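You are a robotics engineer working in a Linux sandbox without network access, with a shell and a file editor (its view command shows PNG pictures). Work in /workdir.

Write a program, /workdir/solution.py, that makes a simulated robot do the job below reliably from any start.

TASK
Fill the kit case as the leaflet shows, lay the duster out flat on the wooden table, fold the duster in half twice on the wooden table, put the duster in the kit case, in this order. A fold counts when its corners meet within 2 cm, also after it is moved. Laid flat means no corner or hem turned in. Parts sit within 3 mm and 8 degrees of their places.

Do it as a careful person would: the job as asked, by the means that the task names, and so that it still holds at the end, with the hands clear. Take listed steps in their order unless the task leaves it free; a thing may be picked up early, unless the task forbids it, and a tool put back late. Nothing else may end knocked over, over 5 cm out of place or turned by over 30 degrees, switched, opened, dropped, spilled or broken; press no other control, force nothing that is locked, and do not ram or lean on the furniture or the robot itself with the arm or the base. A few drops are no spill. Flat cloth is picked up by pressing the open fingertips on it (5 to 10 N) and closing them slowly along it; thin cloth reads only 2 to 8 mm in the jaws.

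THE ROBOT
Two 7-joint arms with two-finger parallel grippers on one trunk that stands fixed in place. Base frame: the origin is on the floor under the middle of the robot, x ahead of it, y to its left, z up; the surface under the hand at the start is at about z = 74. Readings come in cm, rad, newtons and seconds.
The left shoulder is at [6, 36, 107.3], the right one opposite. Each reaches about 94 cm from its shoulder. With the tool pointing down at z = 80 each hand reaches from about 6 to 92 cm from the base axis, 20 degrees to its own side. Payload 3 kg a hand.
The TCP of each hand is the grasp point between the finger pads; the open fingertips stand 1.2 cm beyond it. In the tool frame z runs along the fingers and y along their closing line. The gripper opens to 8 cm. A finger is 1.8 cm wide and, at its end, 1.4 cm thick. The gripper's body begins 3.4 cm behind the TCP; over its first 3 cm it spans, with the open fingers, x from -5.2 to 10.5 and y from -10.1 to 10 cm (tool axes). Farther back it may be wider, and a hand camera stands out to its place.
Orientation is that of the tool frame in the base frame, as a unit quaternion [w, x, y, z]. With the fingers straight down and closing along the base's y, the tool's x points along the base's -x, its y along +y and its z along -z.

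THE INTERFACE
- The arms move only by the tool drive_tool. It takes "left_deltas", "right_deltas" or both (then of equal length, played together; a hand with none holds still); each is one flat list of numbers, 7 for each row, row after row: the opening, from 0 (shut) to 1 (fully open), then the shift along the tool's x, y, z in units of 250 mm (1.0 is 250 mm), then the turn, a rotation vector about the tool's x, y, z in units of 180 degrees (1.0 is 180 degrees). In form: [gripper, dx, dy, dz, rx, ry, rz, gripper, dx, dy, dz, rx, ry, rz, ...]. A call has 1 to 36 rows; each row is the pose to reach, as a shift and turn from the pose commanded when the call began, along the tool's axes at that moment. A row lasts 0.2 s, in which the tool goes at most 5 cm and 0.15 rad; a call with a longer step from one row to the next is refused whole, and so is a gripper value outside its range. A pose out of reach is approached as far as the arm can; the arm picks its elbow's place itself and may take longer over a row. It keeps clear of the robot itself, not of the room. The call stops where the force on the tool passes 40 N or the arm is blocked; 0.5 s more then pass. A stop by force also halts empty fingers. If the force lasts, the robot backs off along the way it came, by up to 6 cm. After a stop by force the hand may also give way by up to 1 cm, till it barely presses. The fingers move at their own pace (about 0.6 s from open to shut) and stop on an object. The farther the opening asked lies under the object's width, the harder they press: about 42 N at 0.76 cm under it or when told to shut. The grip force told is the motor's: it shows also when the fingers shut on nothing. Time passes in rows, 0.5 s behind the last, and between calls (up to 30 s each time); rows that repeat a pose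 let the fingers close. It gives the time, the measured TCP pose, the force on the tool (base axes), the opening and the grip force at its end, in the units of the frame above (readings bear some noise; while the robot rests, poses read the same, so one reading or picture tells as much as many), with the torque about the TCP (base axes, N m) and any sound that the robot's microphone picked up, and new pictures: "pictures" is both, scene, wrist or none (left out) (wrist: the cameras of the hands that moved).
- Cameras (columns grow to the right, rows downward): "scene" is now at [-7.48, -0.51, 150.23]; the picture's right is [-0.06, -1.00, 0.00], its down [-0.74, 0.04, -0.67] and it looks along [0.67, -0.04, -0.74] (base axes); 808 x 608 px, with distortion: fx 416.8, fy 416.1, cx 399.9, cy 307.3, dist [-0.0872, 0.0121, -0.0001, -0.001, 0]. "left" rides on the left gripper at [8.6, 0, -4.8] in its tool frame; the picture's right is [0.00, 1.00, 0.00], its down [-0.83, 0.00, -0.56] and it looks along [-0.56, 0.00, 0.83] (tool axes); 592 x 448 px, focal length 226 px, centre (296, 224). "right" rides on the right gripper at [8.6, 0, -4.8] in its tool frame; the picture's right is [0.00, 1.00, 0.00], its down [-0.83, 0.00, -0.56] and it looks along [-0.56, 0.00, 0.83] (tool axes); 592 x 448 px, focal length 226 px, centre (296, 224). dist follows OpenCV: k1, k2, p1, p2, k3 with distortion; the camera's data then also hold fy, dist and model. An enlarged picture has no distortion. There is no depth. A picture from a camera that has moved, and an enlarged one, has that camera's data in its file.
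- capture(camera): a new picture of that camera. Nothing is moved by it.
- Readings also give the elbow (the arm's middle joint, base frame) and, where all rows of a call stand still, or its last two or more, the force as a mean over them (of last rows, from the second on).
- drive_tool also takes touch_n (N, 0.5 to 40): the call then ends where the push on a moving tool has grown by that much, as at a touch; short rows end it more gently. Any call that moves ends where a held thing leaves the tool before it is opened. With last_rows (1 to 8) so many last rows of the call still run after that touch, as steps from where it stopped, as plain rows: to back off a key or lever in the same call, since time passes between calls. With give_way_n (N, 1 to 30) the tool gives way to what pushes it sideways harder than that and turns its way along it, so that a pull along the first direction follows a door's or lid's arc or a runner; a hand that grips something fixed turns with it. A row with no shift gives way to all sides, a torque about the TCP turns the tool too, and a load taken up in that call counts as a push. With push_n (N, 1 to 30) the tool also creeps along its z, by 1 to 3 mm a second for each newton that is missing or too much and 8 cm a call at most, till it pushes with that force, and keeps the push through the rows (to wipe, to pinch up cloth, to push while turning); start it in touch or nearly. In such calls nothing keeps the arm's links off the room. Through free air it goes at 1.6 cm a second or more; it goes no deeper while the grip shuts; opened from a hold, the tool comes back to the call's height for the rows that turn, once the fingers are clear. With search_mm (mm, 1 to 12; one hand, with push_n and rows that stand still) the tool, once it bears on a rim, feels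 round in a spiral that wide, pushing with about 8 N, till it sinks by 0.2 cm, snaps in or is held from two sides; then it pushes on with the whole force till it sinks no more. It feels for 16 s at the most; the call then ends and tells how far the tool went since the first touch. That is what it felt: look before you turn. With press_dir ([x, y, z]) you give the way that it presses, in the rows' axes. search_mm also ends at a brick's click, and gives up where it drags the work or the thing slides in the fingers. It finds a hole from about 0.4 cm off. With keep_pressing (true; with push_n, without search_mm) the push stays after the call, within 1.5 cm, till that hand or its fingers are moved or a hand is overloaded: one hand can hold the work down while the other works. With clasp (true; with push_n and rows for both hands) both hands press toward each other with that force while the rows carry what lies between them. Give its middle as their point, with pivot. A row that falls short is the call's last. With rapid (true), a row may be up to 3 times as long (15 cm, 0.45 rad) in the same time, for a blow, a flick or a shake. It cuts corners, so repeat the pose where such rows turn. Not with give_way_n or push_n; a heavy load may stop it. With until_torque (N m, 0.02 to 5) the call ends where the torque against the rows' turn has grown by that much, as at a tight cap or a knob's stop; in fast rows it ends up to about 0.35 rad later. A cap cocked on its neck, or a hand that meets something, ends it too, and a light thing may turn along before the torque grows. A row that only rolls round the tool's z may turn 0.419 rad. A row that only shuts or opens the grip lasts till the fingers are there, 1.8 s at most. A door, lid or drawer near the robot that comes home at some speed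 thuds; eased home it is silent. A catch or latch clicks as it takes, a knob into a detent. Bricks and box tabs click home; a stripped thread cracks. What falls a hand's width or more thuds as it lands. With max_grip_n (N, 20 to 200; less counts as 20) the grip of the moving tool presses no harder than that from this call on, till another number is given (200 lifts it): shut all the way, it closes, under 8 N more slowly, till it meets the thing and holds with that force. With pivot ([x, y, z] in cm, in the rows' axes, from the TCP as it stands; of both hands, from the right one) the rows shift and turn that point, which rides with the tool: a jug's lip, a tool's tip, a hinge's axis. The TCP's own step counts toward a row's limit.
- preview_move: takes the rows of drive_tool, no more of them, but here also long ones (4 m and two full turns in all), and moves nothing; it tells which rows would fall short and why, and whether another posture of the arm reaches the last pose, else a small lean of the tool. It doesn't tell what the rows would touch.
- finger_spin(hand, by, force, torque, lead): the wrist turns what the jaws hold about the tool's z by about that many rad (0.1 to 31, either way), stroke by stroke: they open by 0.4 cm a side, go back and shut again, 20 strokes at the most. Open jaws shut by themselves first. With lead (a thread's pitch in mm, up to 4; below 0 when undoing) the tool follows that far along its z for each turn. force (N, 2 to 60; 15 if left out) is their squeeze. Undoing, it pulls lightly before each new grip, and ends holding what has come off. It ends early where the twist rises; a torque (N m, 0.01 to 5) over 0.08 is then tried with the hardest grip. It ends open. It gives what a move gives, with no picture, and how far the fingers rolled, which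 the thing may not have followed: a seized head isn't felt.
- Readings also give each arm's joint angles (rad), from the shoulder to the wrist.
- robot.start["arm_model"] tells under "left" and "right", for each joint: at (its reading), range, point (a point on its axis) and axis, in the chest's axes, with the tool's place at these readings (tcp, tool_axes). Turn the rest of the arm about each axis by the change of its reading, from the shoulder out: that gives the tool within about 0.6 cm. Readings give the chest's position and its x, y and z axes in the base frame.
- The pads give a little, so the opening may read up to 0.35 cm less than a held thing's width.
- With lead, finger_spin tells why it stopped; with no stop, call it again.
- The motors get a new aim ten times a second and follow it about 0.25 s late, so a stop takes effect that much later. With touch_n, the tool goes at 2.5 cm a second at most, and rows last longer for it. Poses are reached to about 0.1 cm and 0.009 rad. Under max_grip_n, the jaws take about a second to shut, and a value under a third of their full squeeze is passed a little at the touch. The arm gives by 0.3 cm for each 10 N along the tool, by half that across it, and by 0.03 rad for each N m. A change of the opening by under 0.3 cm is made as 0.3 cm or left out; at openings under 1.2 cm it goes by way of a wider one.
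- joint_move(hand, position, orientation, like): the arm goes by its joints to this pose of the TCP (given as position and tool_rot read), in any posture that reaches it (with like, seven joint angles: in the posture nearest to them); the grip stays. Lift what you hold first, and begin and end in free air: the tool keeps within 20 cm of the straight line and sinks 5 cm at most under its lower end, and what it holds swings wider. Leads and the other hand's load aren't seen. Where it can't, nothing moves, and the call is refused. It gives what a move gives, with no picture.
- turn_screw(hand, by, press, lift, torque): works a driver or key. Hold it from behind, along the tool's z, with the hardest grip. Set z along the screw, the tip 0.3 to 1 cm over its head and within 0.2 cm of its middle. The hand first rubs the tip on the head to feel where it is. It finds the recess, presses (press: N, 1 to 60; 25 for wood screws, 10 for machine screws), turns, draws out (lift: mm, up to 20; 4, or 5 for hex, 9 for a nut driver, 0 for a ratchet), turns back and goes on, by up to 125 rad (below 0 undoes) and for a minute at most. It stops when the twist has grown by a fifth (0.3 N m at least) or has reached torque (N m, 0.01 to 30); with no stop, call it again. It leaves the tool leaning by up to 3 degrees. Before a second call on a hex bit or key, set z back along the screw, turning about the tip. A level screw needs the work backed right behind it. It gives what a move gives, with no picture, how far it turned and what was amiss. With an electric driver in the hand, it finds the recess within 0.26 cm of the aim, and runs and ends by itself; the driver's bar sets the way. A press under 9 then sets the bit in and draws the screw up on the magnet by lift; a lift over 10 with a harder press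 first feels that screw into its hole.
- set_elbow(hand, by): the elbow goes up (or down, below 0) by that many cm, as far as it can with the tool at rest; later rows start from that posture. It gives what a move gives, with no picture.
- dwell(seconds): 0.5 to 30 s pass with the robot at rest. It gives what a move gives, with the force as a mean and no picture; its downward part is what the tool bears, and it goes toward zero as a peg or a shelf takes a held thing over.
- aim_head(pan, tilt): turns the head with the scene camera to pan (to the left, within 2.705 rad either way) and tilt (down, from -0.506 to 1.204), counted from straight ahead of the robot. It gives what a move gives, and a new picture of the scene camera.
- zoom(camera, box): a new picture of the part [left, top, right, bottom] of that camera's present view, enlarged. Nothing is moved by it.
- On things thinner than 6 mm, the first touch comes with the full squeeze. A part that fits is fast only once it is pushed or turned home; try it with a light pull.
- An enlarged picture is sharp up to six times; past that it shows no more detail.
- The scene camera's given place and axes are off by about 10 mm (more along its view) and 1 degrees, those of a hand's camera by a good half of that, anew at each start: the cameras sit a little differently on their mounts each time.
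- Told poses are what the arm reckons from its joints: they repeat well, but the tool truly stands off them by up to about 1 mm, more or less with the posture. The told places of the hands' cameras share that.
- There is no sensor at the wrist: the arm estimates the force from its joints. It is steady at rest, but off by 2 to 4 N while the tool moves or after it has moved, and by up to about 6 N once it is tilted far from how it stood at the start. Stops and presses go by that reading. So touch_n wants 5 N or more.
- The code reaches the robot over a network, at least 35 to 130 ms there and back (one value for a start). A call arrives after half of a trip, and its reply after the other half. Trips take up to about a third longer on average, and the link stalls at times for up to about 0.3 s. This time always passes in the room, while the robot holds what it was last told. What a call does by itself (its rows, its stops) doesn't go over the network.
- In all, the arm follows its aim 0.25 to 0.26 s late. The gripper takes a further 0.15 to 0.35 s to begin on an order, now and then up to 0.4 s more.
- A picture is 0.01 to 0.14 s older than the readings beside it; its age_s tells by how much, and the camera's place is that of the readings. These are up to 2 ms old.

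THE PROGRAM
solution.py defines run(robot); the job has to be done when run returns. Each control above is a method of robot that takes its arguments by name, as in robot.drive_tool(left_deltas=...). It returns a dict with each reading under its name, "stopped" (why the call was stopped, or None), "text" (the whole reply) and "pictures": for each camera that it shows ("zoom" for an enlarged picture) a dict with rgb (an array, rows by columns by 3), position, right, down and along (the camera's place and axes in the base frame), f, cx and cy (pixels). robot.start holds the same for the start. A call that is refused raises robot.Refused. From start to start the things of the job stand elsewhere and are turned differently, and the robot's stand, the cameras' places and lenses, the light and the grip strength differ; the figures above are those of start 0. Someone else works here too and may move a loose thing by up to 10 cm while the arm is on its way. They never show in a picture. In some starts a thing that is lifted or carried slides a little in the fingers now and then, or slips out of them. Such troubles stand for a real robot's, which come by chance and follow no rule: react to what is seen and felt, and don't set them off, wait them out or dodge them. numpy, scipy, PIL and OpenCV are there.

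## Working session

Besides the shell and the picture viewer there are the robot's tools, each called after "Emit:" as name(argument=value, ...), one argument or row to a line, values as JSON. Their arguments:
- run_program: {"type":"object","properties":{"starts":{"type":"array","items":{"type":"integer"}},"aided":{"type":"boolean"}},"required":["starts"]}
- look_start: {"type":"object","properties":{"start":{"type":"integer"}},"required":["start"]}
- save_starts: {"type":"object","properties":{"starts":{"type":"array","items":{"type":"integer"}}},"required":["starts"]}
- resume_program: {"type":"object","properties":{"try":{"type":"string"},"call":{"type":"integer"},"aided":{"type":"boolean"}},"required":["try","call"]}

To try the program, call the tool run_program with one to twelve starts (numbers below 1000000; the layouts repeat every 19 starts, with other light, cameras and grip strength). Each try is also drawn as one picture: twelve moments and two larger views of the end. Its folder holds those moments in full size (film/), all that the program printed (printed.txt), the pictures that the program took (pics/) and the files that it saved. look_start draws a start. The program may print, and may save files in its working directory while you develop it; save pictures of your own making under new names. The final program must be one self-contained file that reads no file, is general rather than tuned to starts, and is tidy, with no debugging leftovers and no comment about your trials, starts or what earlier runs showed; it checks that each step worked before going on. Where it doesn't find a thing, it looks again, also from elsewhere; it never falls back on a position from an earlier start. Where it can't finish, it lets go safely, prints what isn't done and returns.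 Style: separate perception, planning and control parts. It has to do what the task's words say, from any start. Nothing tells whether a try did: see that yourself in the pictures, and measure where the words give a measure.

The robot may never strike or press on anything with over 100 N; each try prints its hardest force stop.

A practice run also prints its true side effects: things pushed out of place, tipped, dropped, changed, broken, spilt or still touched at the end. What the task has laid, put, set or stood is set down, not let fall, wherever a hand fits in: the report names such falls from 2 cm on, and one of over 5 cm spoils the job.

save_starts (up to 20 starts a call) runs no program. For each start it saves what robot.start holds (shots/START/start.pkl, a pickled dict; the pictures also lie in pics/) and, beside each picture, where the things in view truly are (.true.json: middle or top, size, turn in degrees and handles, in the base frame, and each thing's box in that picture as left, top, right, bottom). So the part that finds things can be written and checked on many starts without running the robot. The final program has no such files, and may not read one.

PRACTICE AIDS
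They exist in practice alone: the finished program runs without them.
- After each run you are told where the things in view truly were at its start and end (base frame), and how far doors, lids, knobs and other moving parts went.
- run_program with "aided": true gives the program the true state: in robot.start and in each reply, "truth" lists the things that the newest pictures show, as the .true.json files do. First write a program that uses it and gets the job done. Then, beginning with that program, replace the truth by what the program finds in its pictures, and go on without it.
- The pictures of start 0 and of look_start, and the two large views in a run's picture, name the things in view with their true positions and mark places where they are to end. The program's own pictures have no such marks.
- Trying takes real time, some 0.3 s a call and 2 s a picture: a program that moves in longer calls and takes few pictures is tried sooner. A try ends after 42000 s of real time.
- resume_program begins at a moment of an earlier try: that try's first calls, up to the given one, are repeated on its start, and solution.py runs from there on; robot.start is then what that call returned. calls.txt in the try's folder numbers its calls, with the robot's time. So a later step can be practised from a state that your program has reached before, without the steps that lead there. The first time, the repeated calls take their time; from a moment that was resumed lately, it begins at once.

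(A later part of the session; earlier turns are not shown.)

```bash
cd /workdir && cat src/c_case.py src/d_table.py src/e_sheet.py
```

```text
# The kit case, measured from its middle: x runs from the tray to the rack of sockets.
RACK_Z = TABLE_Z + 4.0
SOCKET_Z = TABLE_Z + 1.4
CASE_HALF = np.array([15.0, 10.8])
RIM_Z = TABLE_Z + 2.6
TRAY_MIDDLE = np.array([-4.3, 0.0])
TRAY_HALF = np.array([10.2, 10.3])
TRAY_Z = TABLE_Z + 0.4
ROW_X = 11.23
HOLES = {"bottle": (8.2, 1.65), "tube": (4.1, 1.25), "tin": (-0.3, 1.95), "brush": (-4.5, 1.0)}
SLOT = (np.array([ROW_X, -8.4]), np.array([2.95, 0.9]))
LABEL = (np.array([7.38, 0.0]), np.array([0.66, 4.5]))
RACK_LOW, RACK_HIGH = np.array([6.23, -10.4]), np.array([14.5, 10.4])


class Case:
    def __init__(self, x, y, yaw):
        self.middle, self.yaw = np.array([x, y]), yaw

    def place(self, local, z=RACK_Z):
        local = np.asarray(local, float)[..., :2]
        flat = self.middle + local @ about(UP, self.yaw)[:2, :2].T
        return np.concatenate([flat, np.full_like(flat[..., :1], z)], -1)

    def local(self, points):
        return (np.asarray(points, float)[..., :2] - self.middle) @ about(UP, self.yaw)[:2, :2]

    def socket(self, name, z=RACK_Z):
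        return self.place([ROW_X, HOLES[name][0]] if name in HOLES else SLOT[0], z)

    def floor(self, place):
        """The height of what lies under a place."""
        local = self.local(place)
        return TABLE_Z if np.any(np.abs(local) > CASE_HALF) else TRAY_Z if local[0] < RACK_LOW[0] else RACK_Z

    def rack_corners(self):
        return self.place(list(itertools.product(*zip(RACK_LOW, RACK_HIGH))))

    def dark_things(self):
        """The corners of the walls, of the rack's face and of the sockets."""
        (x, y), ring = CASE_HALF, np.array([heading(angle) for angle in range(0, 360, 30)])
        square = np.array(list(itertools.product((-1, 1), repeat=2)))
        walls = [((side * x, 0), (0.5, y)) for side in (-1, 1)] + [((0, side * y), (x, 0.5)) for side in (-1, 1)]
        return ([np.vstack([self.place(middle + square * half, z) for z in (TABLE_Z, RIM_Z)]) for middle, half in walls]
                + [np.vstack([self.place(RACK_LOW * [1, side], z) for z in (TRAY_Z, RACK_Z) for side in (-1, 1)])]
                + [self.place([ROW_X, y] + ring * (radius + 0.2)) for y, radius in HOLES.values()]
                + [self.place(SLOT[0] + square * (SLOT[1] + 0.2))])

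    def edges(self, names):
        """Points on the edges of the named sockets, the label and the rack; normals point to the bright side."""
        points, normals = [], []
        ring = np.array([heading(a) for a in range(0, 360, 10)])
        for name in names:
            if name in HOLES:
                points.append([ROW_X, HOLES[name][0]] + HOLES[name][1] * ring)
                normals.append(ring)
        for (middle, half), sign in [(LABEL, -1)] + [(SLOT, 1)] * ("cartridge" in names):
            for normal in (heading(a) for a in range(0, 360, 90)):
                spread = np.linspace(-0.8, 0.8, 10)[:, None] * perp(normal)
                points.append(middle + (normal + spread) * half)
                normals.append(np.tile(sign * normal, (10, 1)))
        points.append(np.linspace((RACK_LOW[0], -9.0), (RACK_LOW[0], 9.0), 20))
        normals.append(np.tile([1.0, 0.0], (20, 1)))
        return self.place(np.vstack(points)), Case(0, 0, self.yaw).place(np.vstack(normals), 0)


ALL_SOCKETS = (*HOLES, "cartridge")


def match_model(plan, image, model, low, high, yaws):
    """The case at which a model of its area from `low` to `high` best matches an image, and the match."""
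    best, cell = (-1.0, None), plan.cell
    for yaw in yaws:
        frame = Case(0, 0, yaw)
        corners = frame.place(list(itertools.product(*zip(low, high))))[:, :2]
        origin = corners.min(0)
        spans = (np.arange(a, b, cell) for a, b in zip(origin, corners.max(0)))
        local = frame.local(np.stack(np.meshgrid(*spans, indexing="ij"), -1))
        inside = np.all((local > low) & (local < high), axis=-1)
        scores = cv2.matchTemplate(np.float32(image), np.float32(model(local)), cv2.TM_CCOEFF_NORMED,
                                   mask=np.float32(inside))
        scores[~np.isfinite(scores) | (scores > 1)] = 0
        if scores.max() > best[0]:
            shift = np.array(np.unravel_index(scores.argmax(), scores.shape)) * cell
            best = (float(scores.max()), Case(*(plan.low + shift - origin), yaw))
    return best[1], best[0]


def rack_shades(local):
    shades = np.full(local.shape[:2], 0.5)
    for y, radius in HOLES.values():
        shades[np.linalg.norm(local - [ROW_X, y], axis=-1) < radius] = 0.15
    for (middle, half), shade in ((SLOT, 0.15), (LABEL, 0.7)):
        shades[np.all(np.abs(local - middle) < half, axis=-1)] = shade
    return shades


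def match_rack(picture, low, high, cell, yaws):
    """The case whose empty rack best matches the picture between `low` and `high`, and the match."""
    plan = Plan(picture, low, high, RACK_Z, cell)
    return match_model(plan, brightness(plan.rgb), rack_shades, RACK_LOW, RACK_HIGH, yaws)


def match_outline(picture, case):
    """The case near the given one whose grey outline best stands out from the wood, and the match."""
    plan = Plan(picture, case.middle - 32, case.middle + 32, RIM_Z, 0.2)
    grey = np.where(plan.seen, np.clip(blueness(plan.rgb), -0.25, -0.05), -0.15)
    return match_model(plan, grey, lambda local: np.all(np.abs(local) < CASE_HALF, axis=-1),
                       -CASE_HALF - 1.5, CASE_HALF + 1.5, case.yaw + np.arange(-30, 31, 2))


def edge_misfit(picture, points, traced):
    """How far (cm) the model's points lie from the edges traced for them."""
    pixels, across, scale, strength = traced
    misfit = ((picture.project(points) - pixels) * across).sum(1) / scale
    return misfit[strength > 0.25 * np.percentile(strength, 70)]


def trace_rack(picture, guess):
    """The edges of the empty rack in a picture whose camera is only roughly known."""
    corners = guess.rack_corners()[:, :2]
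    case, score = match_rack(picture, corners.min(0) - 4, corners.max(0) + 4, 0.12, [guess.yaw])
    if score < 0.6:
        return None
    points, normals = case.edges(ALL_SOCKETS)
    grey, mount = brightness(picture.rgb), np.zeros(6)
    for reach in (0.6, 0.3, 0.2):
        traced = trace_edges(picture.remounted(mount), grey, points, normals, reach)
        mount = optimize.least_squares(
            lambda m: np.r_[edge_misfit(picture.remounted(m), points, traced) / 0.02,
                            m / [3, 3, 3, 0.1, 0.1, 0.1]], mount, loss="soft_l1").x
    return traced


def calibrate(views, guess, fixed=False):
    """The camera's mount and the case's place from (picture, traced edges) of several poses.

    With `fixed`, the case is known to stand at `guess`. Also returns the typical misfit in cm.
    """
    start = np.array([*guess.middle, guess.yaw])
    leeway = np.r_[[0.5] * 3, [0.012] * 3, [0.01] * 3 if fixed else [5.0] * 3]

    def misfits(q):
        points = Case(*(start + q[6:])).edges(ALL_SOCKETS)[0]
        return np.concatenate([edge_misfit(picture.remounted(q[:6]), points, traced)
                               for picture, traced in views])

    q = optimize.least_squares(lambda q: np.r_[misfits(q) / 0.1, q / leeway], np.zeros(9),
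                               loss="soft_l1", x_scale=leeway).x
    return q[:6], Case(*(start + q[6:])), float(np.median(np.abs(misfits(q))))


def refine_case(picture, case, empty):
    """The case moved so that its rack with the sockets that are `empty` fits the picture, or None."""
    grey, leeway = brightness(picture.rgb), np.array([1.0, 1.0, 1.0])
    for reach in (0.6, 0.3, 0.15):
        traced = trace_edges(picture, grey, *case.edges(empty), reach)
        if np.count_nonzero(traced[3]) < 25:
            return None

        def moved(q):
            turned = Case(*case.middle, case.yaw + q[2])
            return Case(*(case.middle + q[:2] + (case.socket("tin") - turned.socket("tin"))[:2]), turned.yaw)

        fit = optimize.least_squares(
            lambda q: np.r_[edge_misfit(picture, moved(q).edges(empty)[0], traced) / (reach / 7), q / leeway],
            np.zeros(3), loss="cauchy")
        case = moved(fit.x)
    return case if np.median(np.abs(fit.fun)) < 2.5 else None


LEAFLET_WIDTH, LEAFLET_HEIGHT, LEAFLET_DEPTH, LEAFLET_LEAN = 42.0, 26.5, 19.5, 27.0
WOOD = np.float32([160, 125, 85])    # the table's colour, to which pictures are balanced


def hues(rgb):
    """Colour without brightness."""
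    return np.log((rgb[..., [0, 2]] + 4) / (rgb[..., [1]] + 4))


def wood_gains(picture):
    """The gains that give the table in this picture its standard colour."""
    rgb = cv2.blur(picture.rgb, (5, 5))[::3, ::3].reshape(-1, 3)
    hue = hues(rgb)
    brown = (hue[:, 0] > 0.1) & (hue[:, 0] < 0.5) & (hue[:, 1] < -0.18) & (hue[:, 1] > -0.8)
    return WOOD / np.median(rgb[brown], axis=0) if brown.sum() > 200 else np.ones(3)


def is_wood(rgb):
    return np.all(np.abs(hues(rgb) - hues(WOOD)) < [0.11, 0.2], axis=-1) & (brightness(rgb) > 55)


class Table:
    """The edges of the table top, and the foot of the leaflet that stands on it."""

    def __init__(self, pictures):
        plans = [Plan(picture, (10, -100), (130, 80), TABLE_Z, 0.3) for picture in pictures]
        wood = np.any([is_wood(plan.rgb) & plan.seen for plan in plans], axis=0)
        wood = ndimage.binary_opening(wood, iterations=3)
        wood &= largest_patch(ndimage.binary_dilation(wood, iterations=10))
        places = plans[0].places
        rows, columns = (np.flatnonzero(wood.sum(axis) > 40) for axis in (1, 0))
        self.found = len(rows) > 100 and len(columns) > 300
        if not self.found:
            return
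        self.front = places[int(np.percentile(wood[:, columns].argmax(0), 60)), 0, 0]
        self.back = places[rows[-1], 0, 0]
        self.left = places[0, columns[-1], 1]
        inside = columns[0] + 5      # the wood goes on into the wall's shade, where only its tint tells it
        tint = np.min([blueness(plan.rgb) * plan.seen for plan in plans], axis=0)[wood[:, inside], :inside]
        wall = np.percentile(tint, 35, axis=0) > 0.65 * blueness(WOOD)
        self.right = places[0, np.flatnonzero(wall).max(initial=0), 1] + plans[0].cell / 2
        paper = sum(plan.seen * (brightness(plan.rgb) > 135) * (np.abs(hues(plan.rgb)[..., 1]) < 0.17)
                    for plan in plans) / np.maximum(sum(plan.seen * 1.0 for plan in plans), 1)
        self.leaflet, match = self.match_leaflet(plans[0], paper * self.holds(places, 1.0))
        self.found = match > 0.3

    def holds(self, points, margin=0.0):
        low, high = np.array([self.front, self.right]), np.array([self.back, self.left])
        return np.all((points[..., :2] > low + margin) & (points[..., :2] < high - margin), axis=-1)

    @staticmethod
    def match_leaflet(plan, paper):
        """The right and left end of the straight edge at which the paper begins, and the match."""
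        best = (0.0, None)
        x, y = np.meshgrid(*[np.arange(-24, 24.1, plan.cell)] * 2, indexing="ij")
        for slant in np.arange(-30, 31, 1.5):
            back = heading(slant)
            behind, along = x * back[0] + y * back[1], np.abs(y * back[0] - x * back[1])
            strip = (behind > 0) & (behind < 2) & (along < LEAFLET_WIDTH / 2)
            before = (behind < 0) & (behind > -2) & (along < LEAFLET_WIDTH / 2)
            kernel = np.float32(strip / strip.sum() - before / before.sum())
            scores = cv2.filter2D(np.float32(paper), -1, kernel, borderType=cv2.BORDER_CONSTANT)
            if scores.max() > best[0]:
                middle = plan.places[np.unravel_index(scores.argmax(), scores.shape)] - 0.5 * back
                best = (scores.max(), middle + np.outer([-0.5, 0.5], perp(back)) * LEAFLET_WIDTH)
        return best[1], best[0]

    def hidden(self, eye, places, z):
        """Whether the leaflet, or the table under it, is what is seen from `eye` toward places at height z."""
        right, left = self.leaflet
        back = -perp(unit(left - right))
        corners = [at(end + back * depth, TABLE_Z + up) for end in (right, left) for depth, up in (
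            (0, 0), (LEAFLET_DEPTH, 0), (LEAFLET_HEIGHT * np.tan(np.radians(LEAFLET_LEAN)), LEAFLET_HEIGHT))]
        shadow = [(eye + (corner - eye) * (eye[2] - z) / max(eye[2] - corner[2], 1.0))[:2] for corner in corners]
        faces = spatial.ConvexHull(shadow).equations
        return np.all(places @ faces[:, :2].T + faces[:, 2] < 0, axis=-1)

    def clear_to(self, right, left):
        """How far back the table is bare of the leaflet between these two values of y."""
        foot = np.linspace(*self.leaflet, 43)
        return min([self.back, *foot[(foot[:, 1] > right) & (foot[:, 1] < left), 0]])


DUSTER_SIDE = 33.3
OUTLINE_STEP = 0.25


class Tip:
    """A convex corner of the duster's outline; `crisp` if two hems lie flat and meet in it."""

    def __init__(self, index, place, angle, inward, runs=(0.0, 0.0), crisp=False):
        self.index, self.place, self.angle, self.inward = index, place, angle, inward
        self.runs, self.crisp = runs, crisp


class Sheet:
    """The duster's outline as it is seen from above."""

    def __init__(self, plan, threshold):
        self.low, self.cell = plan.low, plan.cell
        blue = cv2.GaussianBlur(blueness(plan.rgb), (0, 0), 1) * plan.seen
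        mask = ndimage.binary_opening(blue > threshold, iterations=2)
        mask = ndimage.binary_fill_holes(largest_patch(mask, blue > 0.33))
        self.area = mask.sum() * self.cell ** 2
        self.found = self.area > 60
        if not self.found:
            return
        self.cut = not ndimage.binary_erosion(plan.seen, iterations=3)[mask].all()
        self.middle = plan.places[mask].mean(0)
        self.inside = self.cell * np.where(mask, ndimage.distance_transform_edt(mask) - 0.5,
                                           0.5 - ndimage.distance_transform_edt(~mask))
        self.outline = self.trace(mask)
        self.tips = self.find_tips()

    def trace(self, mask):
        """Evenly spaced points round the mask, counter-clockwise."""
        contours = cv2.findContours(np.uint8(mask), cv2.RETR_EXTERNAL, cv2.CHAIN_APPROX_NONE)[0]
        ring = self.low + self.cell * max(contours, key=len)[:, 0, ::-1]
        if cv2.contourArea(np.float32(ring), True) < 0:
            ring = ring[::-1]
        ring = ndimage.uniform_filter1d(ring, 3, axis=0, mode="wrap")
        way = np.r_[0, np.cumsum(np.linalg.norm(np.diff(ring, axis=0), axis=1))]
        steps = np.arange(0, way[-1], OUTLINE_STEP)
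        return np.stack([np.interp(steps, way, ring[:, k]) for k in (0, 1)], 1)

    def depth(self, points):
        """How far points lie inside the outline."""
        cells = (np.asarray(points, float)[..., :2] - self.low) / self.cell
        return ndimage.map_coordinates(self.inside, np.moveaxis(np.atleast_2d(cells), -1, 0),
                                       order=1, cval=-9.0)

    def stretch(self, first, count):
        return self.outline[(first + np.sign(count) * np.arange(abs(count) + 1)) % len(self.outline)]

    @staticmethod
    def bulge(line):
        """How far a stretch of the outline strays from its chord."""
        return float(np.abs((line - line[0]) @ perp(unit(line[-1] - line[0]))).max())

    def straight_run(self, index, way):
        count = 8
        while count < 150 and self.bulge(self.stretch(index, way * (count + 4))) < 0.8:
            count += 4
        return count * OUTLINE_STEP

    def find_tips(self, span=12):
        ahead, behind = (np.roll(self.outline, k, 0) - self.outline for k in (-span, span))
        angles = np.degrees(np.arctan2(behind[:, 1], behind[:, 0])
                            - np.arctan2(ahead[:, 1], ahead[:, 0])) % 360
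        sharpest = ndimage.minimum_filter1d(angles, 2 * span + 1, mode="wrap")
        return [Tip(i, self.outline[i], angles[i], heading(bearing(ahead[i]) + angles[i] / 2),
                    (self.straight_run(i, -1), self.straight_run(i, 1)), self.is_crisp(i))
                for i in np.flatnonzero((angles == sharpest) & (angles < 140))]

    def is_crisp(self, index):
        sides = [self.stretch(index + 4 * way, 28 * way) for way in (-1, 1)]
        ways = [unit(side[-6:].mean(0) - side[:6].mean(0)) for side in sides]
        across = [side @ perp(way) for side, way in zip(sides, ways)]
        if max(np.abs(values - values.mean()).max() for values in across) > 0.19 or abs(
                ways[0] @ ways[1]) > 0.3:
            return False
        apex = np.linalg.solve([perp(way) for way in ways], [values.mean() for values in across])
        return dist(apex, self.outline[index]) < 0.55

    def tip_near(self, point):
        return min(self.tips, key=lambda tip: dist(tip.place, point[:2]))

    def tip_at(self, index):
        """Any point of the outline, treated as a tip."""
        index %= len(self.outline)
        along = unit(self.stretch(index, 8)[-1] - self.stretch(index, -8)[-1])
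        return Tip(index, self.outline[index], 180.0, perp(along))

    def quadrilateral(self):
        """The corners of the four straight lines that most of the outline follows.

        They run counter-clockwise from the far right one.
        """
        box = cv2.boxPoints(cv2.minAreaRect(np.float32(self.outline)))
        angles = wrap(bearing(box[1] - box[0]), 90) + np.array([0.0, 90, 180, 270])
        offsets = (self.outline @ heading(angles)).max(0)
        for _ in range(3):
            side = (self.outline @ heading(angles) - offsets).argmax(1)
            fit = optimize.least_squares(
                lambda q: np.r_[(self.outline * heading(q[4:][side]).T).sum(1) - q[side],
                                (q[4:] - angles) / 20],
                [*offsets, *angles], loss="soft_l1", f_scale=0.2).x
            offsets, angles = fit[:4], fit[4:]
        return np.array([np.linalg.solve(heading(angles[[k - 1, k]]).T, offsets[[k - 1, k]])
                         for k in range(4)])

    def sides(self):
        corners = self.quadrilateral()
        return np.linalg.norm(corners - np.roll(corners, 1, 0), axis=1)

    def bluntness(self):
        """How far the outline keeps away from a corner of its four sides, at its worst."""
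        return float(-self.depth(self.quadrilateral()).min())

    def shortfall(self):
        """How far the outline falls short of the duster's full spread, at its worst."""
        corners = self.quadrilateral()
        rim = np.linspace(corners, np.roll(corners, 1, 0), 20).reshape(-1, 2)
        return float(max(-self.depth(rim).min(), (DUSTER_SIDE - self.sides().min()) * 0.6))

    def reach(self, start, way):
        """How far the outline lies from a point inside it, in the direction `way`."""
        lengths = np.arange(0, 50, 0.05)
        return float(lengths[np.argmax(self.depth(start + np.outer(lengths, way)) < 0)])

    def middle_line(self):
        """For the duster folded once, its hems toward the robot: the middles of its crease and hems.

        None if the outline isn't that of a half.
        """
        corners, sides = self.quadrilateral(), self.sides()
        if np.abs(sides[1::2] - DUSTER_SIDE).max() > 1.5 or np.abs(sides[::2] - 16).max() > 1.7:
            return None
        crease, hem = corners[:2].mean(0), corners[2:].mean(0)
        out = unit(hem - crease)
        beyond = min(self.reach(hem - out * 4 + perp(out) * aside, out) for aside in (-4.6, 4.6)) - 4
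        return crease, hem + out * beyond

    def is_quarter(self):
        """Whether the outline is that of the duster neatly folded twice."""
        return bool(np.all(np.abs(self.sides() - DUSTER_SIDE / 2) < 1.6))
```

```bash
cd /workdir && cat src/g_room.py src/k_arms.py src/m_place.py
```

```text
# =====================================================================================
# Planning
# =====================================================================================
# A step is a dict that gives a pose for one hand or for both.

SHOULDER = {hand: np.array([6.0, 36.0 * SIDE[hand], 107.3]) for hand in HANDS}
WRIST_MIDDLE = {"left": -50.0, "right": 45.0}    # the middle of each wrist's range of yaw
FULL_OPENING = 8.0
SILL_DEPTH, SILL_HEIGHTS = 2.8, (99.4, 103.6)


def cheapest(choices):
    """The things of (cost, thing) pairs, the cheapest first."""
    return [thing for _, thing in sorted(choices, key=lambda choice: choice[0])]


def box_points(low, high, spacing=1.2):
    """Points all over the faces of a box."""
    ticks = [np.linspace(a, b, int(np.ceil((b - a) / spacing)) + 1) for a, b in zip(low, high)]
    points = np.stack(np.meshgrid(*ticks), -1).reshape(-1, 3)
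    return points[np.any((points == low) | (points == high), axis=1)]


HAND_BODY = np.vstack([
    box_points((-2.3, -10.2, -5.0), (2.3, 10.2, -3.4)),
    box_points((-3.2, -10.2, -10.2), (3.2, 10.2, -5.0)),
    box_points((-2.6, -10.2, -15.0), (2.6, 10.2, -10.2), 2.4),
    box_points((-5.2, -2.0, -8.6), (-2.0, 2.0, -4.4)),
    box_points((3.0, -1.7, -7.6), (11.0, 1.7, -3.4)),
    [[5 * np.cos(a), 5 * np.sin(a), z] for a in np.arange(0, 6.2, 0.4) for z in range(-26, -10, 3)]])
FINGER = np.vstack([box_points((-0.9, 0.0, -1.0), (0.9, 1.4, FINGERTIP), 0.5),
                    box_points((-1.05, 0.6, -3.4), (1.05, 2.5, -1.0), 0.6)])


def finger_points(opening):
    finger = FINGER + [0, opening / 2, 0]
    return np.vstack([finger, finger * [1, -1, 1]])


def resting(pose, opening, z):
    """The pose, raised or lowered so that the fingers reach down to z."""
    return pose.shifted(UP * (z - pose.place(finger_points(opening))[:, 2].min()))


def wrist_turn(hand, pose):
    """The pose's yaw, counted from the middle of the wrist's range."""
    return wrap(pose.yaw - bearing(pose.position - SHOULDER[hand]) - WRIST_MIDDLE[hand])


def unwound(hand, pose):
    """The same pose, its yaw told as the wrist reaches it."""
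    middle = bearing(pose.position - SHOULDER[hand]) + WRIST_MIDDLE[hand]
    return Pose(pose.position, middle + wrist_turn(hand, pose), *pose.angles[1:])


def arm_stretch(hand, pose):
    """The distance from the shoulder to the wrist: 20 with the arm folded, 72 with it straight."""
    x, y, z = (pose.place([0, 0, -20.7]) - SHOULDER[hand]) @ pose.axes
    return float(np.hypot(np.hypot(x, y) - 8.8, z))


def arm_joints(hand, pose):
    """The places of the elbow when it is up, of the wrist, and of the top of the hand."""
    shoulder, top = SHOULDER[hand], pose.place([0, 0, -20.7])
    inward = (shoulder - top) @ pose.axes
    wrist = top + pose.axes[:, :2] @ unit(inward[:2]) * 8.8
    way, length = unit(wrist - shoulder), min(dist(wrist, shoulder), 71.9)
    along = (32.7 ** 2 - 39.3 ** 2 + length ** 2) / (2 * length)
    elbow = shoulder + way * along + unit(UP - way * way[2]) * np.sqrt(max(32.7 ** 2 - along ** 2, 0))
    return elbow, wrist, top


def wrist_bend(hand, pose):
    """The angle between the forearm and the fingers. Under 14 the wrist locks, and the arm moves roughly."""
    elbow, wrist, top = arm_joints(hand, pose)
    outward, fingers = at(unit((top - SHOULDER[hand])[:2]), 0), pose.axes[:, 2]
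    steeper = np.subtract(*(bearing([-way[2], way @ outward]) for way in (wrist - elbow, fingers))) - 12.1
    return float(np.hypot(max(steeper, 0), np.degrees(np.arcsin(fingers @ np.cross(UP, outward)))))


def strain(hand, pose):
    """How awkward a pose is for the arm: 0 when it is easy, a few when it is barely possible."""
    return ((wrist_turn(hand, pose) / 140) ** 4 + max(arm_stretch(hand, pose) - 66, 0) / 3
            + max(19 - wrist_bend(hand, pose), 0) / 6)


def reaches(hand, pose):
    return 23 < arm_stretch(hand, pose) < 70.5 and abs(wrist_turn(hand, pose)) < 152


def pulled_into_reach(hand, pose):
    """The pose, shifted toward the shoulder as far as the arm needs."""
    back = at(unit((SHOULDER[hand] - pose.position)[:2]), 0)
    while arm_stretch(hand, pose) > 69 and dist(pose.position[:2], SHOULDER[hand][:2]) > 40:
        pose = pose.shifted(back)
    return pose


def leaned_into_reach(hand, pose):
    """The pose, leaning toward the shoulder or away from it as little as the arm needs."""
    axis, rated = np.cross(UP, SHOULDER[hand] - pose.position), []
    for lean in sorted(range(-36, 37, 2), key=abs):
        leaned = pose.turned(axis, lean)
        beyond = max(abs(arm_stretch(hand, leaned) - 46.75) - 22.25, 0)
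        if not beyond and wrist_bend(hand, leaned) > 15 and lean < 12:
            return leaned
        rated.append((beyond, leaned))
    return cheapest(rated)[0]


def interpolated(start, steps, length, turn):
    """Steps from `start` on that are at most `length` cm and `turn` degrees apart."""
    fine = []
    for step in steps:
        legs = {hand: (unwound(hand, start[hand]), unwound(hand, step.get(hand, start[hand])))
                for hand in start}
        count = 1 + int(max(max(dist(a.position, b.position) / length,
                                (0.3 * np.abs(a.angles - b.angles).sum()
                                 + 0.7 * dist(a.angles, b.angles)) / turn) for a, b in legs.values()))
        fine += [{hand: a.toward(b, (k + 1) / count) for hand, (a, b) in legs.items()}
                 for k in range(count)]
        start = fine[-1]
    return fine


class Solid:
    """A convex obstacle, given by points on its faces and their outward normals."""

    def __init__(self, faces):
        self.normals = np.array([unit(normal) for _, normal in faces])
        self.offsets = np.array([point @ unit(normal) for point, normal in faces])

    @staticmethod
    def box(middle, half, axes):
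        return Solid([(middle + sign * axes[:, k] * half[k], sign * axes[:, k])
                      for k in range(3) for sign in (-1, 1)])

    def distance(self, points):
        return float((points @ self.normals.T - self.offsets).max(1).min())


class Post:
    """An upright cylinder as an obstacle."""

    def __init__(self, place, radius, top):
        self.place, self.radius, self.top = np.array(place[:2], float), radius, top

    def distance(self, points):
        out = np.linalg.norm(points[:, :2] - self.place, axis=1) - self.radius
        return float(np.maximum(out, points[:, 2] - self.top).min())


def fixtures(table):
    """The leaflet, and the wall with its window sill that runs along the table's right edge."""
    right, left = (at(end, TABLE_Z) for end in table.leaflet)
    along = unit(left - right)
    back = np.cross(along, UP)
    face = -back * np.cos(np.radians(LEAFLET_LEAN)) + UP * np.sin(np.radians(LEAFLET_LEAN))
    leaflet = Solid([(right, face), (right, -along), (left, along),
                     (right + back * LEAFLET_DEPTH, back), (right + UP * LEAFLET_HEIGHT, UP)])
    wall = Solid([(np.array([0, table.right, 0]), [0, 1, 0])])
    sill = Solid([(np.array([0, table.right + SILL_DEPTH, 0]), [0, 1, 0]),
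                  (UP * SILL_HEIGHTS[0], -UP), (UP * SILL_HEIGHTS[1], UP)])
    return [leaflet, wall, sill]


def case_solids(case):
    """The case's three free walls and its rack."""
    (x, y), rim = CASE_HALF - 0.2, RIM_Z - TABLE_Z
    boxes = [((-x, 0), (0.3, y, rim)), ((0, y), (x, 0.3, rim)), ((0, -y), (x, 0.3, rim)),
             ((RACK_LOW + RACK_HIGH) / 2, (*(RACK_HIGH - RACK_LOW) / 2 + 0.4, RACK_Z - TABLE_Z))]
    return [Solid.box(case.place(middle, TABLE_Z), half, about(UP, case.yaw)) for middle, half in boxes]


def clearance(obstacles, pose, opening):
    """How near a hand comes to the obstacles, or its body to the table."""
    body = pose.place(HAND_BODY)
    points = np.vstack([body, pose.place(finger_points(opening))])
    return min([body[:, 2].min() - TABLE_Z] + [obstacle.distance(points) for obstacle in obstacles])


def arm_line(hand, pose):
    """Points along the forearm and the wrist."""
    elbow, wrist, top = arm_joints(hand, pose)
    return np.vstack([np.linspace(elbow, wrist, 12), np.linspace(wrist, top, 3),
                      pose.place([[0, 0, z] for z in (-25, -15)])])


def arms_gap(step):
    """The room left between the two arms."""
    lines = [arm_line(hand, step[hand]) for hand in HANDS]
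    left, right = (step[hand].place(HAND_BODY[::3]) for hand in HANDS)
    return float(min(spatial.distance.cdist(*lines).min() - 13,
                     spatial.distance.cdist(left, right).min() - 0.5,
                     spatial.distance.cdist(left, lines[1]).min() - 7,
                     spatial.distance.cdist(right, lines[0]).min() - 7))


def is_free(obstacles, step, opening=0.0):
    """Whether the hands reach a step, clear of the room and of each other."""
    return (all(reaches(hand, pose) and clearance(obstacles, pose, opening) > 0.5
                for hand, pose in step.items()) and (len(step) < 2 or arms_gap(step) > 1.0))


# =====================================================================================
# Control
# =====================================================================================

class Unfinished(Exception):
    """A part of the job can't be done."""


class Arms:
    """Moves the hands through steps in the base frame and keeps the latest readings."""
    ROWS, ROW_TURN = 36, 7.2

    def __init__(self, robot):
        self.robot = robot
        self.readings = dict(robot.start)
        self.opening = {hand: self.width(hand) for hand in HANDS}
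        self.obstacles = []
        self.stopped = None

    def pose(self, hand):
        return unwound(hand, Pose.read(self.readings, hand))

    def poses(self, hands=HANDS):
        return {hand: self.pose(hand) for hand in hands}

    def width(self, hand):
        return self.readings[hand + "_gripper_width"]

    def force(self, hand):
        return np.array(self.readings[hand + "_ft_force"])

    def is_at(self, step):
        return all(dist(self.pose(hand).position, pose.position) < 1.2
                   and np.linalg.norm(turn_between(self.pose(hand).axes, pose.axes)) < 0.06
                   for hand, pose in step.items())

    def deltas(self, rows, openings):
        """The robot's form of steps, each with an opening for every hand."""
        deltas = {}
        for hand, now in self.poses(rows[0]).items():
            turn, deltas[hand + "_deltas"] = np.zeros(3), []
            for row, opening in zip(rows, openings):
                turn = continued(turn, turn_between(now.axes, row[hand].axes))
                deltas[hand + "_deltas"] += map(float, (
                    np.clip(opening[hand] / FULL_OPENING, 0, 1),
                    *(row[hand].position - now.position) @ now.axes / 25, *turn / np.pi))
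        return deltas

    def send(self, rows, openings, **options):
        """Drives through short steps in one call; True unless it is stopped."""
        self.readings.update(self.robot.drive_tool(pictures="none", **self.deltas(rows, openings), **options))
        self.opening.update(openings[-1])
        self.stopped = self.readings["stopped"]
        return not self.stopped

    def move(self, *steps, pace=4.5, opening=None, **options):
        """Takes the hands through steps, `pace` cm a row; True if they arrive.

        The jaws go to `opening`, which may be a dict with a value for each hand.
        """
        hands = [hand for hand in HANDS if any(hand in step for step in steps)]
        for hand in hands:
            self.lift_elbow(hand)
        grip = {hand: self.opening[hand] if opening is None else opening for hand in hands}
        if isinstance(opening, dict):
            grip = {hand: opening[hand] for hand in hands}
        rows = interpolated(self.poses(hands), steps, pace, self.ROW_TURN)
        batches = (rows[first:first + self.ROWS] for first in range(0, len(rows), self.ROWS))
        return all(self.send(batch, [grip] * len(batch), **options) and self.is_at(batch[-1])
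                   for batch in batches)

    def can_follow(self, steps):
        """Whether the way through these steps is clear of the room, and the robot can take it."""
        samples = interpolated(self.poses(), steps, 3.0, 10.0)[1:]
        moving = {hand for step in steps for hand in step}
        if any(arms_gap(step) < 0.5 or min(clearance(self.obstacles, step[hand], 0.0) for hand in moving) < 0.2
               for step in samples):
            return False
        rows = interpolated(self.poses(), steps, 40.0, 70.0)[:self.ROWS]
        try:
            reply = self.robot.preview_move(**self.deltas(rows, [self.opening] * len(rows)))
        except self.robot.Refused:
            return False
        return "fall short" not in reply["text"]

    def travel(self, goal, onward=(), opening=None):
        """Takes hands through free air to a step, one first if need be, provided they can go onward."""
        routes = [[goal]] + [[{hand: goal[hand]}, goal] for hand in goal if len(goal) > 1]
        route = next((route for route in routes if self.can_follow([*route, *onward])), None)
        return route is not None and self.move(*route, opening=opening)

    def lift_elbow(self, hand):
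        """Brings an elbow back up that has wandered aside, so that it stays clear of the room."""
        pose = self.pose(hand)
        aside = perp(unit((pose.place([0, 0, -20.7]) - SHOULDER[hand])[:2]))
        if pose.position[2] > 81 and abs((self.readings[hand + "_elbow"] - SHOULDER[hand])[:2] @ aside) > 9:
            with contextlib.suppress(self.robot.Refused):
                self.readings.update(self.robot.set_elbow(hand=hand, by=20))

    def is_tangled(self, hand):
        """Whether the upper arm or the forearm has rolled far from where it is with the elbow up."""
        joints = self.readings[hand + "_joint angles"]
        return max(abs(joints[2]), abs(joints[4])) > 1.2

    def untangle(self, hand, pose):
        """Takes an arm by its joints to a pose, with the elbow up and the wrist unwound."""
        azimuth = np.radians(bearing(pose.position - SHOULDER[hand])) * -SIDE[hand]
        roll = azimuth + np.radians(unwound(hand, pose).yaw) * SIDE[hand]
        x, y, z, w = Rotation.from_matrix(pose.axes).as_quat()
        with contextlib.suppress(self.robot.Refused):
            self.readings.update(self.robot.joint_move(
                hand=hand, position=pose.position.tolist(), orientation=[w, x, y, z],
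                like=[azimuth, -0.5, 0.0, 2.5, 0.0, 1.1, roll]))

    def jaws(self, hands, opening, rows=1, **options):
        """Opens or shuts the fingers, evenly over so many rows."""
        return self.send([self.poses(hands)] * rows,
                         [{hand: self.opening[hand] + (opening - self.opening[hand]) * (k + 1) / rows
                           for hand in hands} for k in range(rows)], **options)

    def shift(self, hands, shift, **options):
        return self.move({hand: self.pose(hand).shifted(shift) for hand in hands}, **options)

    def rise(self, hands, z, **options):
        """Lifts those hands straight up that are lower than z."""
        low = {hand: leaned_into_reach(hand, pose.raised_to(z)) for hand, pose in self.poses(hands).items()
               if pose.position[2] < z - 0.5}
        return not low or self.move(low, **options)


class Eyes:
    """Takes pictures with the hands' cameras, corrected for their mounts and colour casts."""

    def __init__(self, robot):
        self.robot = robot
        self.mount = {hand: np.zeros(6) for hand in HANDS}
        self.gains = {}

    def corrected(self, hand, data):
        picture = Picture.read(data).remounted(self.mount[hand])
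        return picture.tinted(self.gains.setdefault(hand, wood_gains(picture)))

    def look(self, hand):
        return self.corrected(hand, self.robot.capture(camera=hand)["pictures"][hand])

    def enlarge(self, hand, picture, points, margin):
        """An enlarged picture of the points and their surroundings, which the present `picture` shows."""
        around = np.vstack([points + at(heading(angle) * margin * 1.4, 0) for angle in range(45, 360, 90)])
        return self.corrected(hand, self.robot.zoom(camera=hand, box=picture.box_round(around))["pictures"]["zoom"])


class Workplace:
    """The robot at its table: surveys it, and takes the hands about it."""
    LOOKOUTS = ((40, -34), (52, -18), (50, -48))
    RACK_VIEWS = {"right": ((-4, 2, 94, 0, 10), (-6, -2, 100, 70, 10), (-6, 3, 100, -80, 10)),
                  "left": ((-12, 20, 104, -30, 0), (-8, 24, 108, -90, 0), (-6, 24, 104, -140, 0))}
    CASE_VIEWS = ((6, -6, -90), (-3, -11, 0), (16, -6, -60), (-3, 16, 0), (-12, 0, -90))

    def __init__(self, robot):
        self.arms, self.eyes = Arms(robot), Eyes(robot)
        self.case = self.table = None

    # ---- getting about

    def park(self, hand):
        """A pose in which a hand is out of the other's way and view."""
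        if hand == "left":
            return Pose((34, 42, 112))
        return Pose((28, -42 if self.case is None else self.case.middle[1] - 13, 114))

    def make_room_for(self, hand):
        other = HANDS[1 - HANDS.index(hand)]
        if not self.arms.is_at({other: self.park(other)}):
            self.go({other: self.park(other)})

    def go(self, goal, onward=(), opening=None):
        """Takes hands to a step by a free way: directly, from above, or from their parking places."""
        arms = self.arms
        over = {hand: leaned_into_reach(hand, pose.raised_to(max(pose.position[2], 104)))
                for hand, pose in goal.items()}
        arms.rise(goal, min(88, *(pose.position[2] for pose in goal.values())))
        if arms.travel(goal, onward, opening):
            return True
        for retreat in (False, True):
            arms.rise(goal, 104)
            for hand in goal if retreat else ():
                arms.travel({hand: self.park(hand)})
                arms.untangle(hand, self.park(hand))
            if arms.travel(over, [goal, *onward], opening) and arms.move(goal):
                return True
        return False

    def approach(self, step, opening, height=84):
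        """Takes open hands down on a step from above."""
        above, near = ({hand: pose.raised_to(z(pose)) for hand, pose in step.items()}
                       for z in (lambda pose: height, lambda pose: pose.position[2] + 2.5))
        return (self.go(above, [step], opening) and self.arms.move(near, pace=3.0)
                and self.arms.move(step, pace=1.3))

    def hop(self, goal, opening=None):
        """Takes the right hand over the things on the table to a pose; True if it arrives."""
        start, middle = self.arms.pose("right"), self.case.place([-3, -4])
        for height in (94, 104):
            up, down = ([leaned_into_reach("right", higher) for higher in climb(
                self.table, pose, height - pose.position[2]) if pose.position[2] < height] for pose in (start, goal))
            leaving, coming = (leaned_into_reach("right", pose.moved_to(at(middle, height))) for pose in (start, goal))
            for detour in ([], [leaving], [coming], [leaving, coming]):
                steps = [{"right": pose} for pose in (*up, *detour, *down[::-1], goal)]
                if self.arms.can_follow(steps):
                    return self.arms.move(*steps, opening=opening)
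        return False

    # ---- surveying

    def case_views(self):
        """Pictures of the case and its surroundings, from one side after another."""
        for x, y, yaw in self.CASE_VIEWS:
            if self.hop(pulled_into_reach("right", Pose(self.case.place([x, y], 109), yaw, 5)), FULL_OPENING):
                yield self.eyes.look("right")

    def remeasure_case(self, picture, empty):
        """Takes up the place of the case from a picture; False if that doesn't show it."""
        rough, match = match_outline(picture.above_fingers(), self.case)
        case = match > 0.55 and refine_case(self.eyes.enlarge("right", picture, rough.rack_corners(), 1.0), rough, empty)
        self.case = case or self.case
        return bool(case)

    def find_case(self):
        for x, y in self.LOOKOUTS:
            self.go({"left": self.park("left"), "right": Pose((x, y, 114))})
            case, match = match_rack(self.eyes.look("right"), (x - 5, y - 41), (x + 60, y + 34),
                                     0.25, range(-30, 31, 5))
            if match > 0.7:
                return case
        raise Unfinished("the kit case can't be found")

    def overview(self):
        """Pictures of the whole table from both hands."""
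        x, y = self.case.middle
        self.go({"left": Pose((x - 3, y + 45, 116), 0, 5),
                 "right": pulled_into_reach("right", Pose((x, y + 3, 112), 0, 10))})
        return {hand: self.eyes.look(hand) for hand in HANDS}

    def rack_views(self, hand):
        """Traced pictures of the empty rack from several sides."""
        views = []
        self.make_room_for(hand)
        for x, y, z, yaw, pitch in self.RACK_VIEWS[hand]:
            pose = Pose(self.case.place([ROW_X + x, y], z), yaw, pitch)
            self.arms.move({hand: pulled_into_reach(hand, pose)})
            views.append(self.rack_view(hand, self.eyes.look(hand)))
        return views

    def rack_view(self, hand, picture):
        picture = self.eyes.enlarge(hand, picture, self.case.rack_corners(), 2.0)
        return picture, trace_rack(picture, self.case)

    def survey(self):
        """Finds the case and the table, and how the cameras sit on the hands."""
        for _ in range(3):
            self.eyes.mount = {hand: np.zeros(6) for hand in HANDS}
            self.case = self.find_case()
            overview = self.overview()
            views = {"right": [self.rack_view("right", overview["right"])] + self.rack_views("right"),
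                     "left": self.rack_views("left")}
            views = {hand: [view for view in views[hand] if view[1]] for hand in HANDS}
            if len(views["right"]) < 3 or len(views["left"]) < 2:
                continue
            right, self.case, misfit = calibrate(views["right"], self.case)
            left, _, other_misfit = calibrate(views["left"], self.case, fixed=True)
            self.eyes.mount = {"left": left, "right": right}
            self.table = Table([overview[hand].remounted(self.eyes.mount[hand]) for hand in HANDS])
            if self.table.found and max(misfit, other_misfit) < 0.04:
                self.arms.obstacles = fixtures(self.table) + case_solids(self.case)
                return
        raise Unfinished("the table and the case can't be measured")
```

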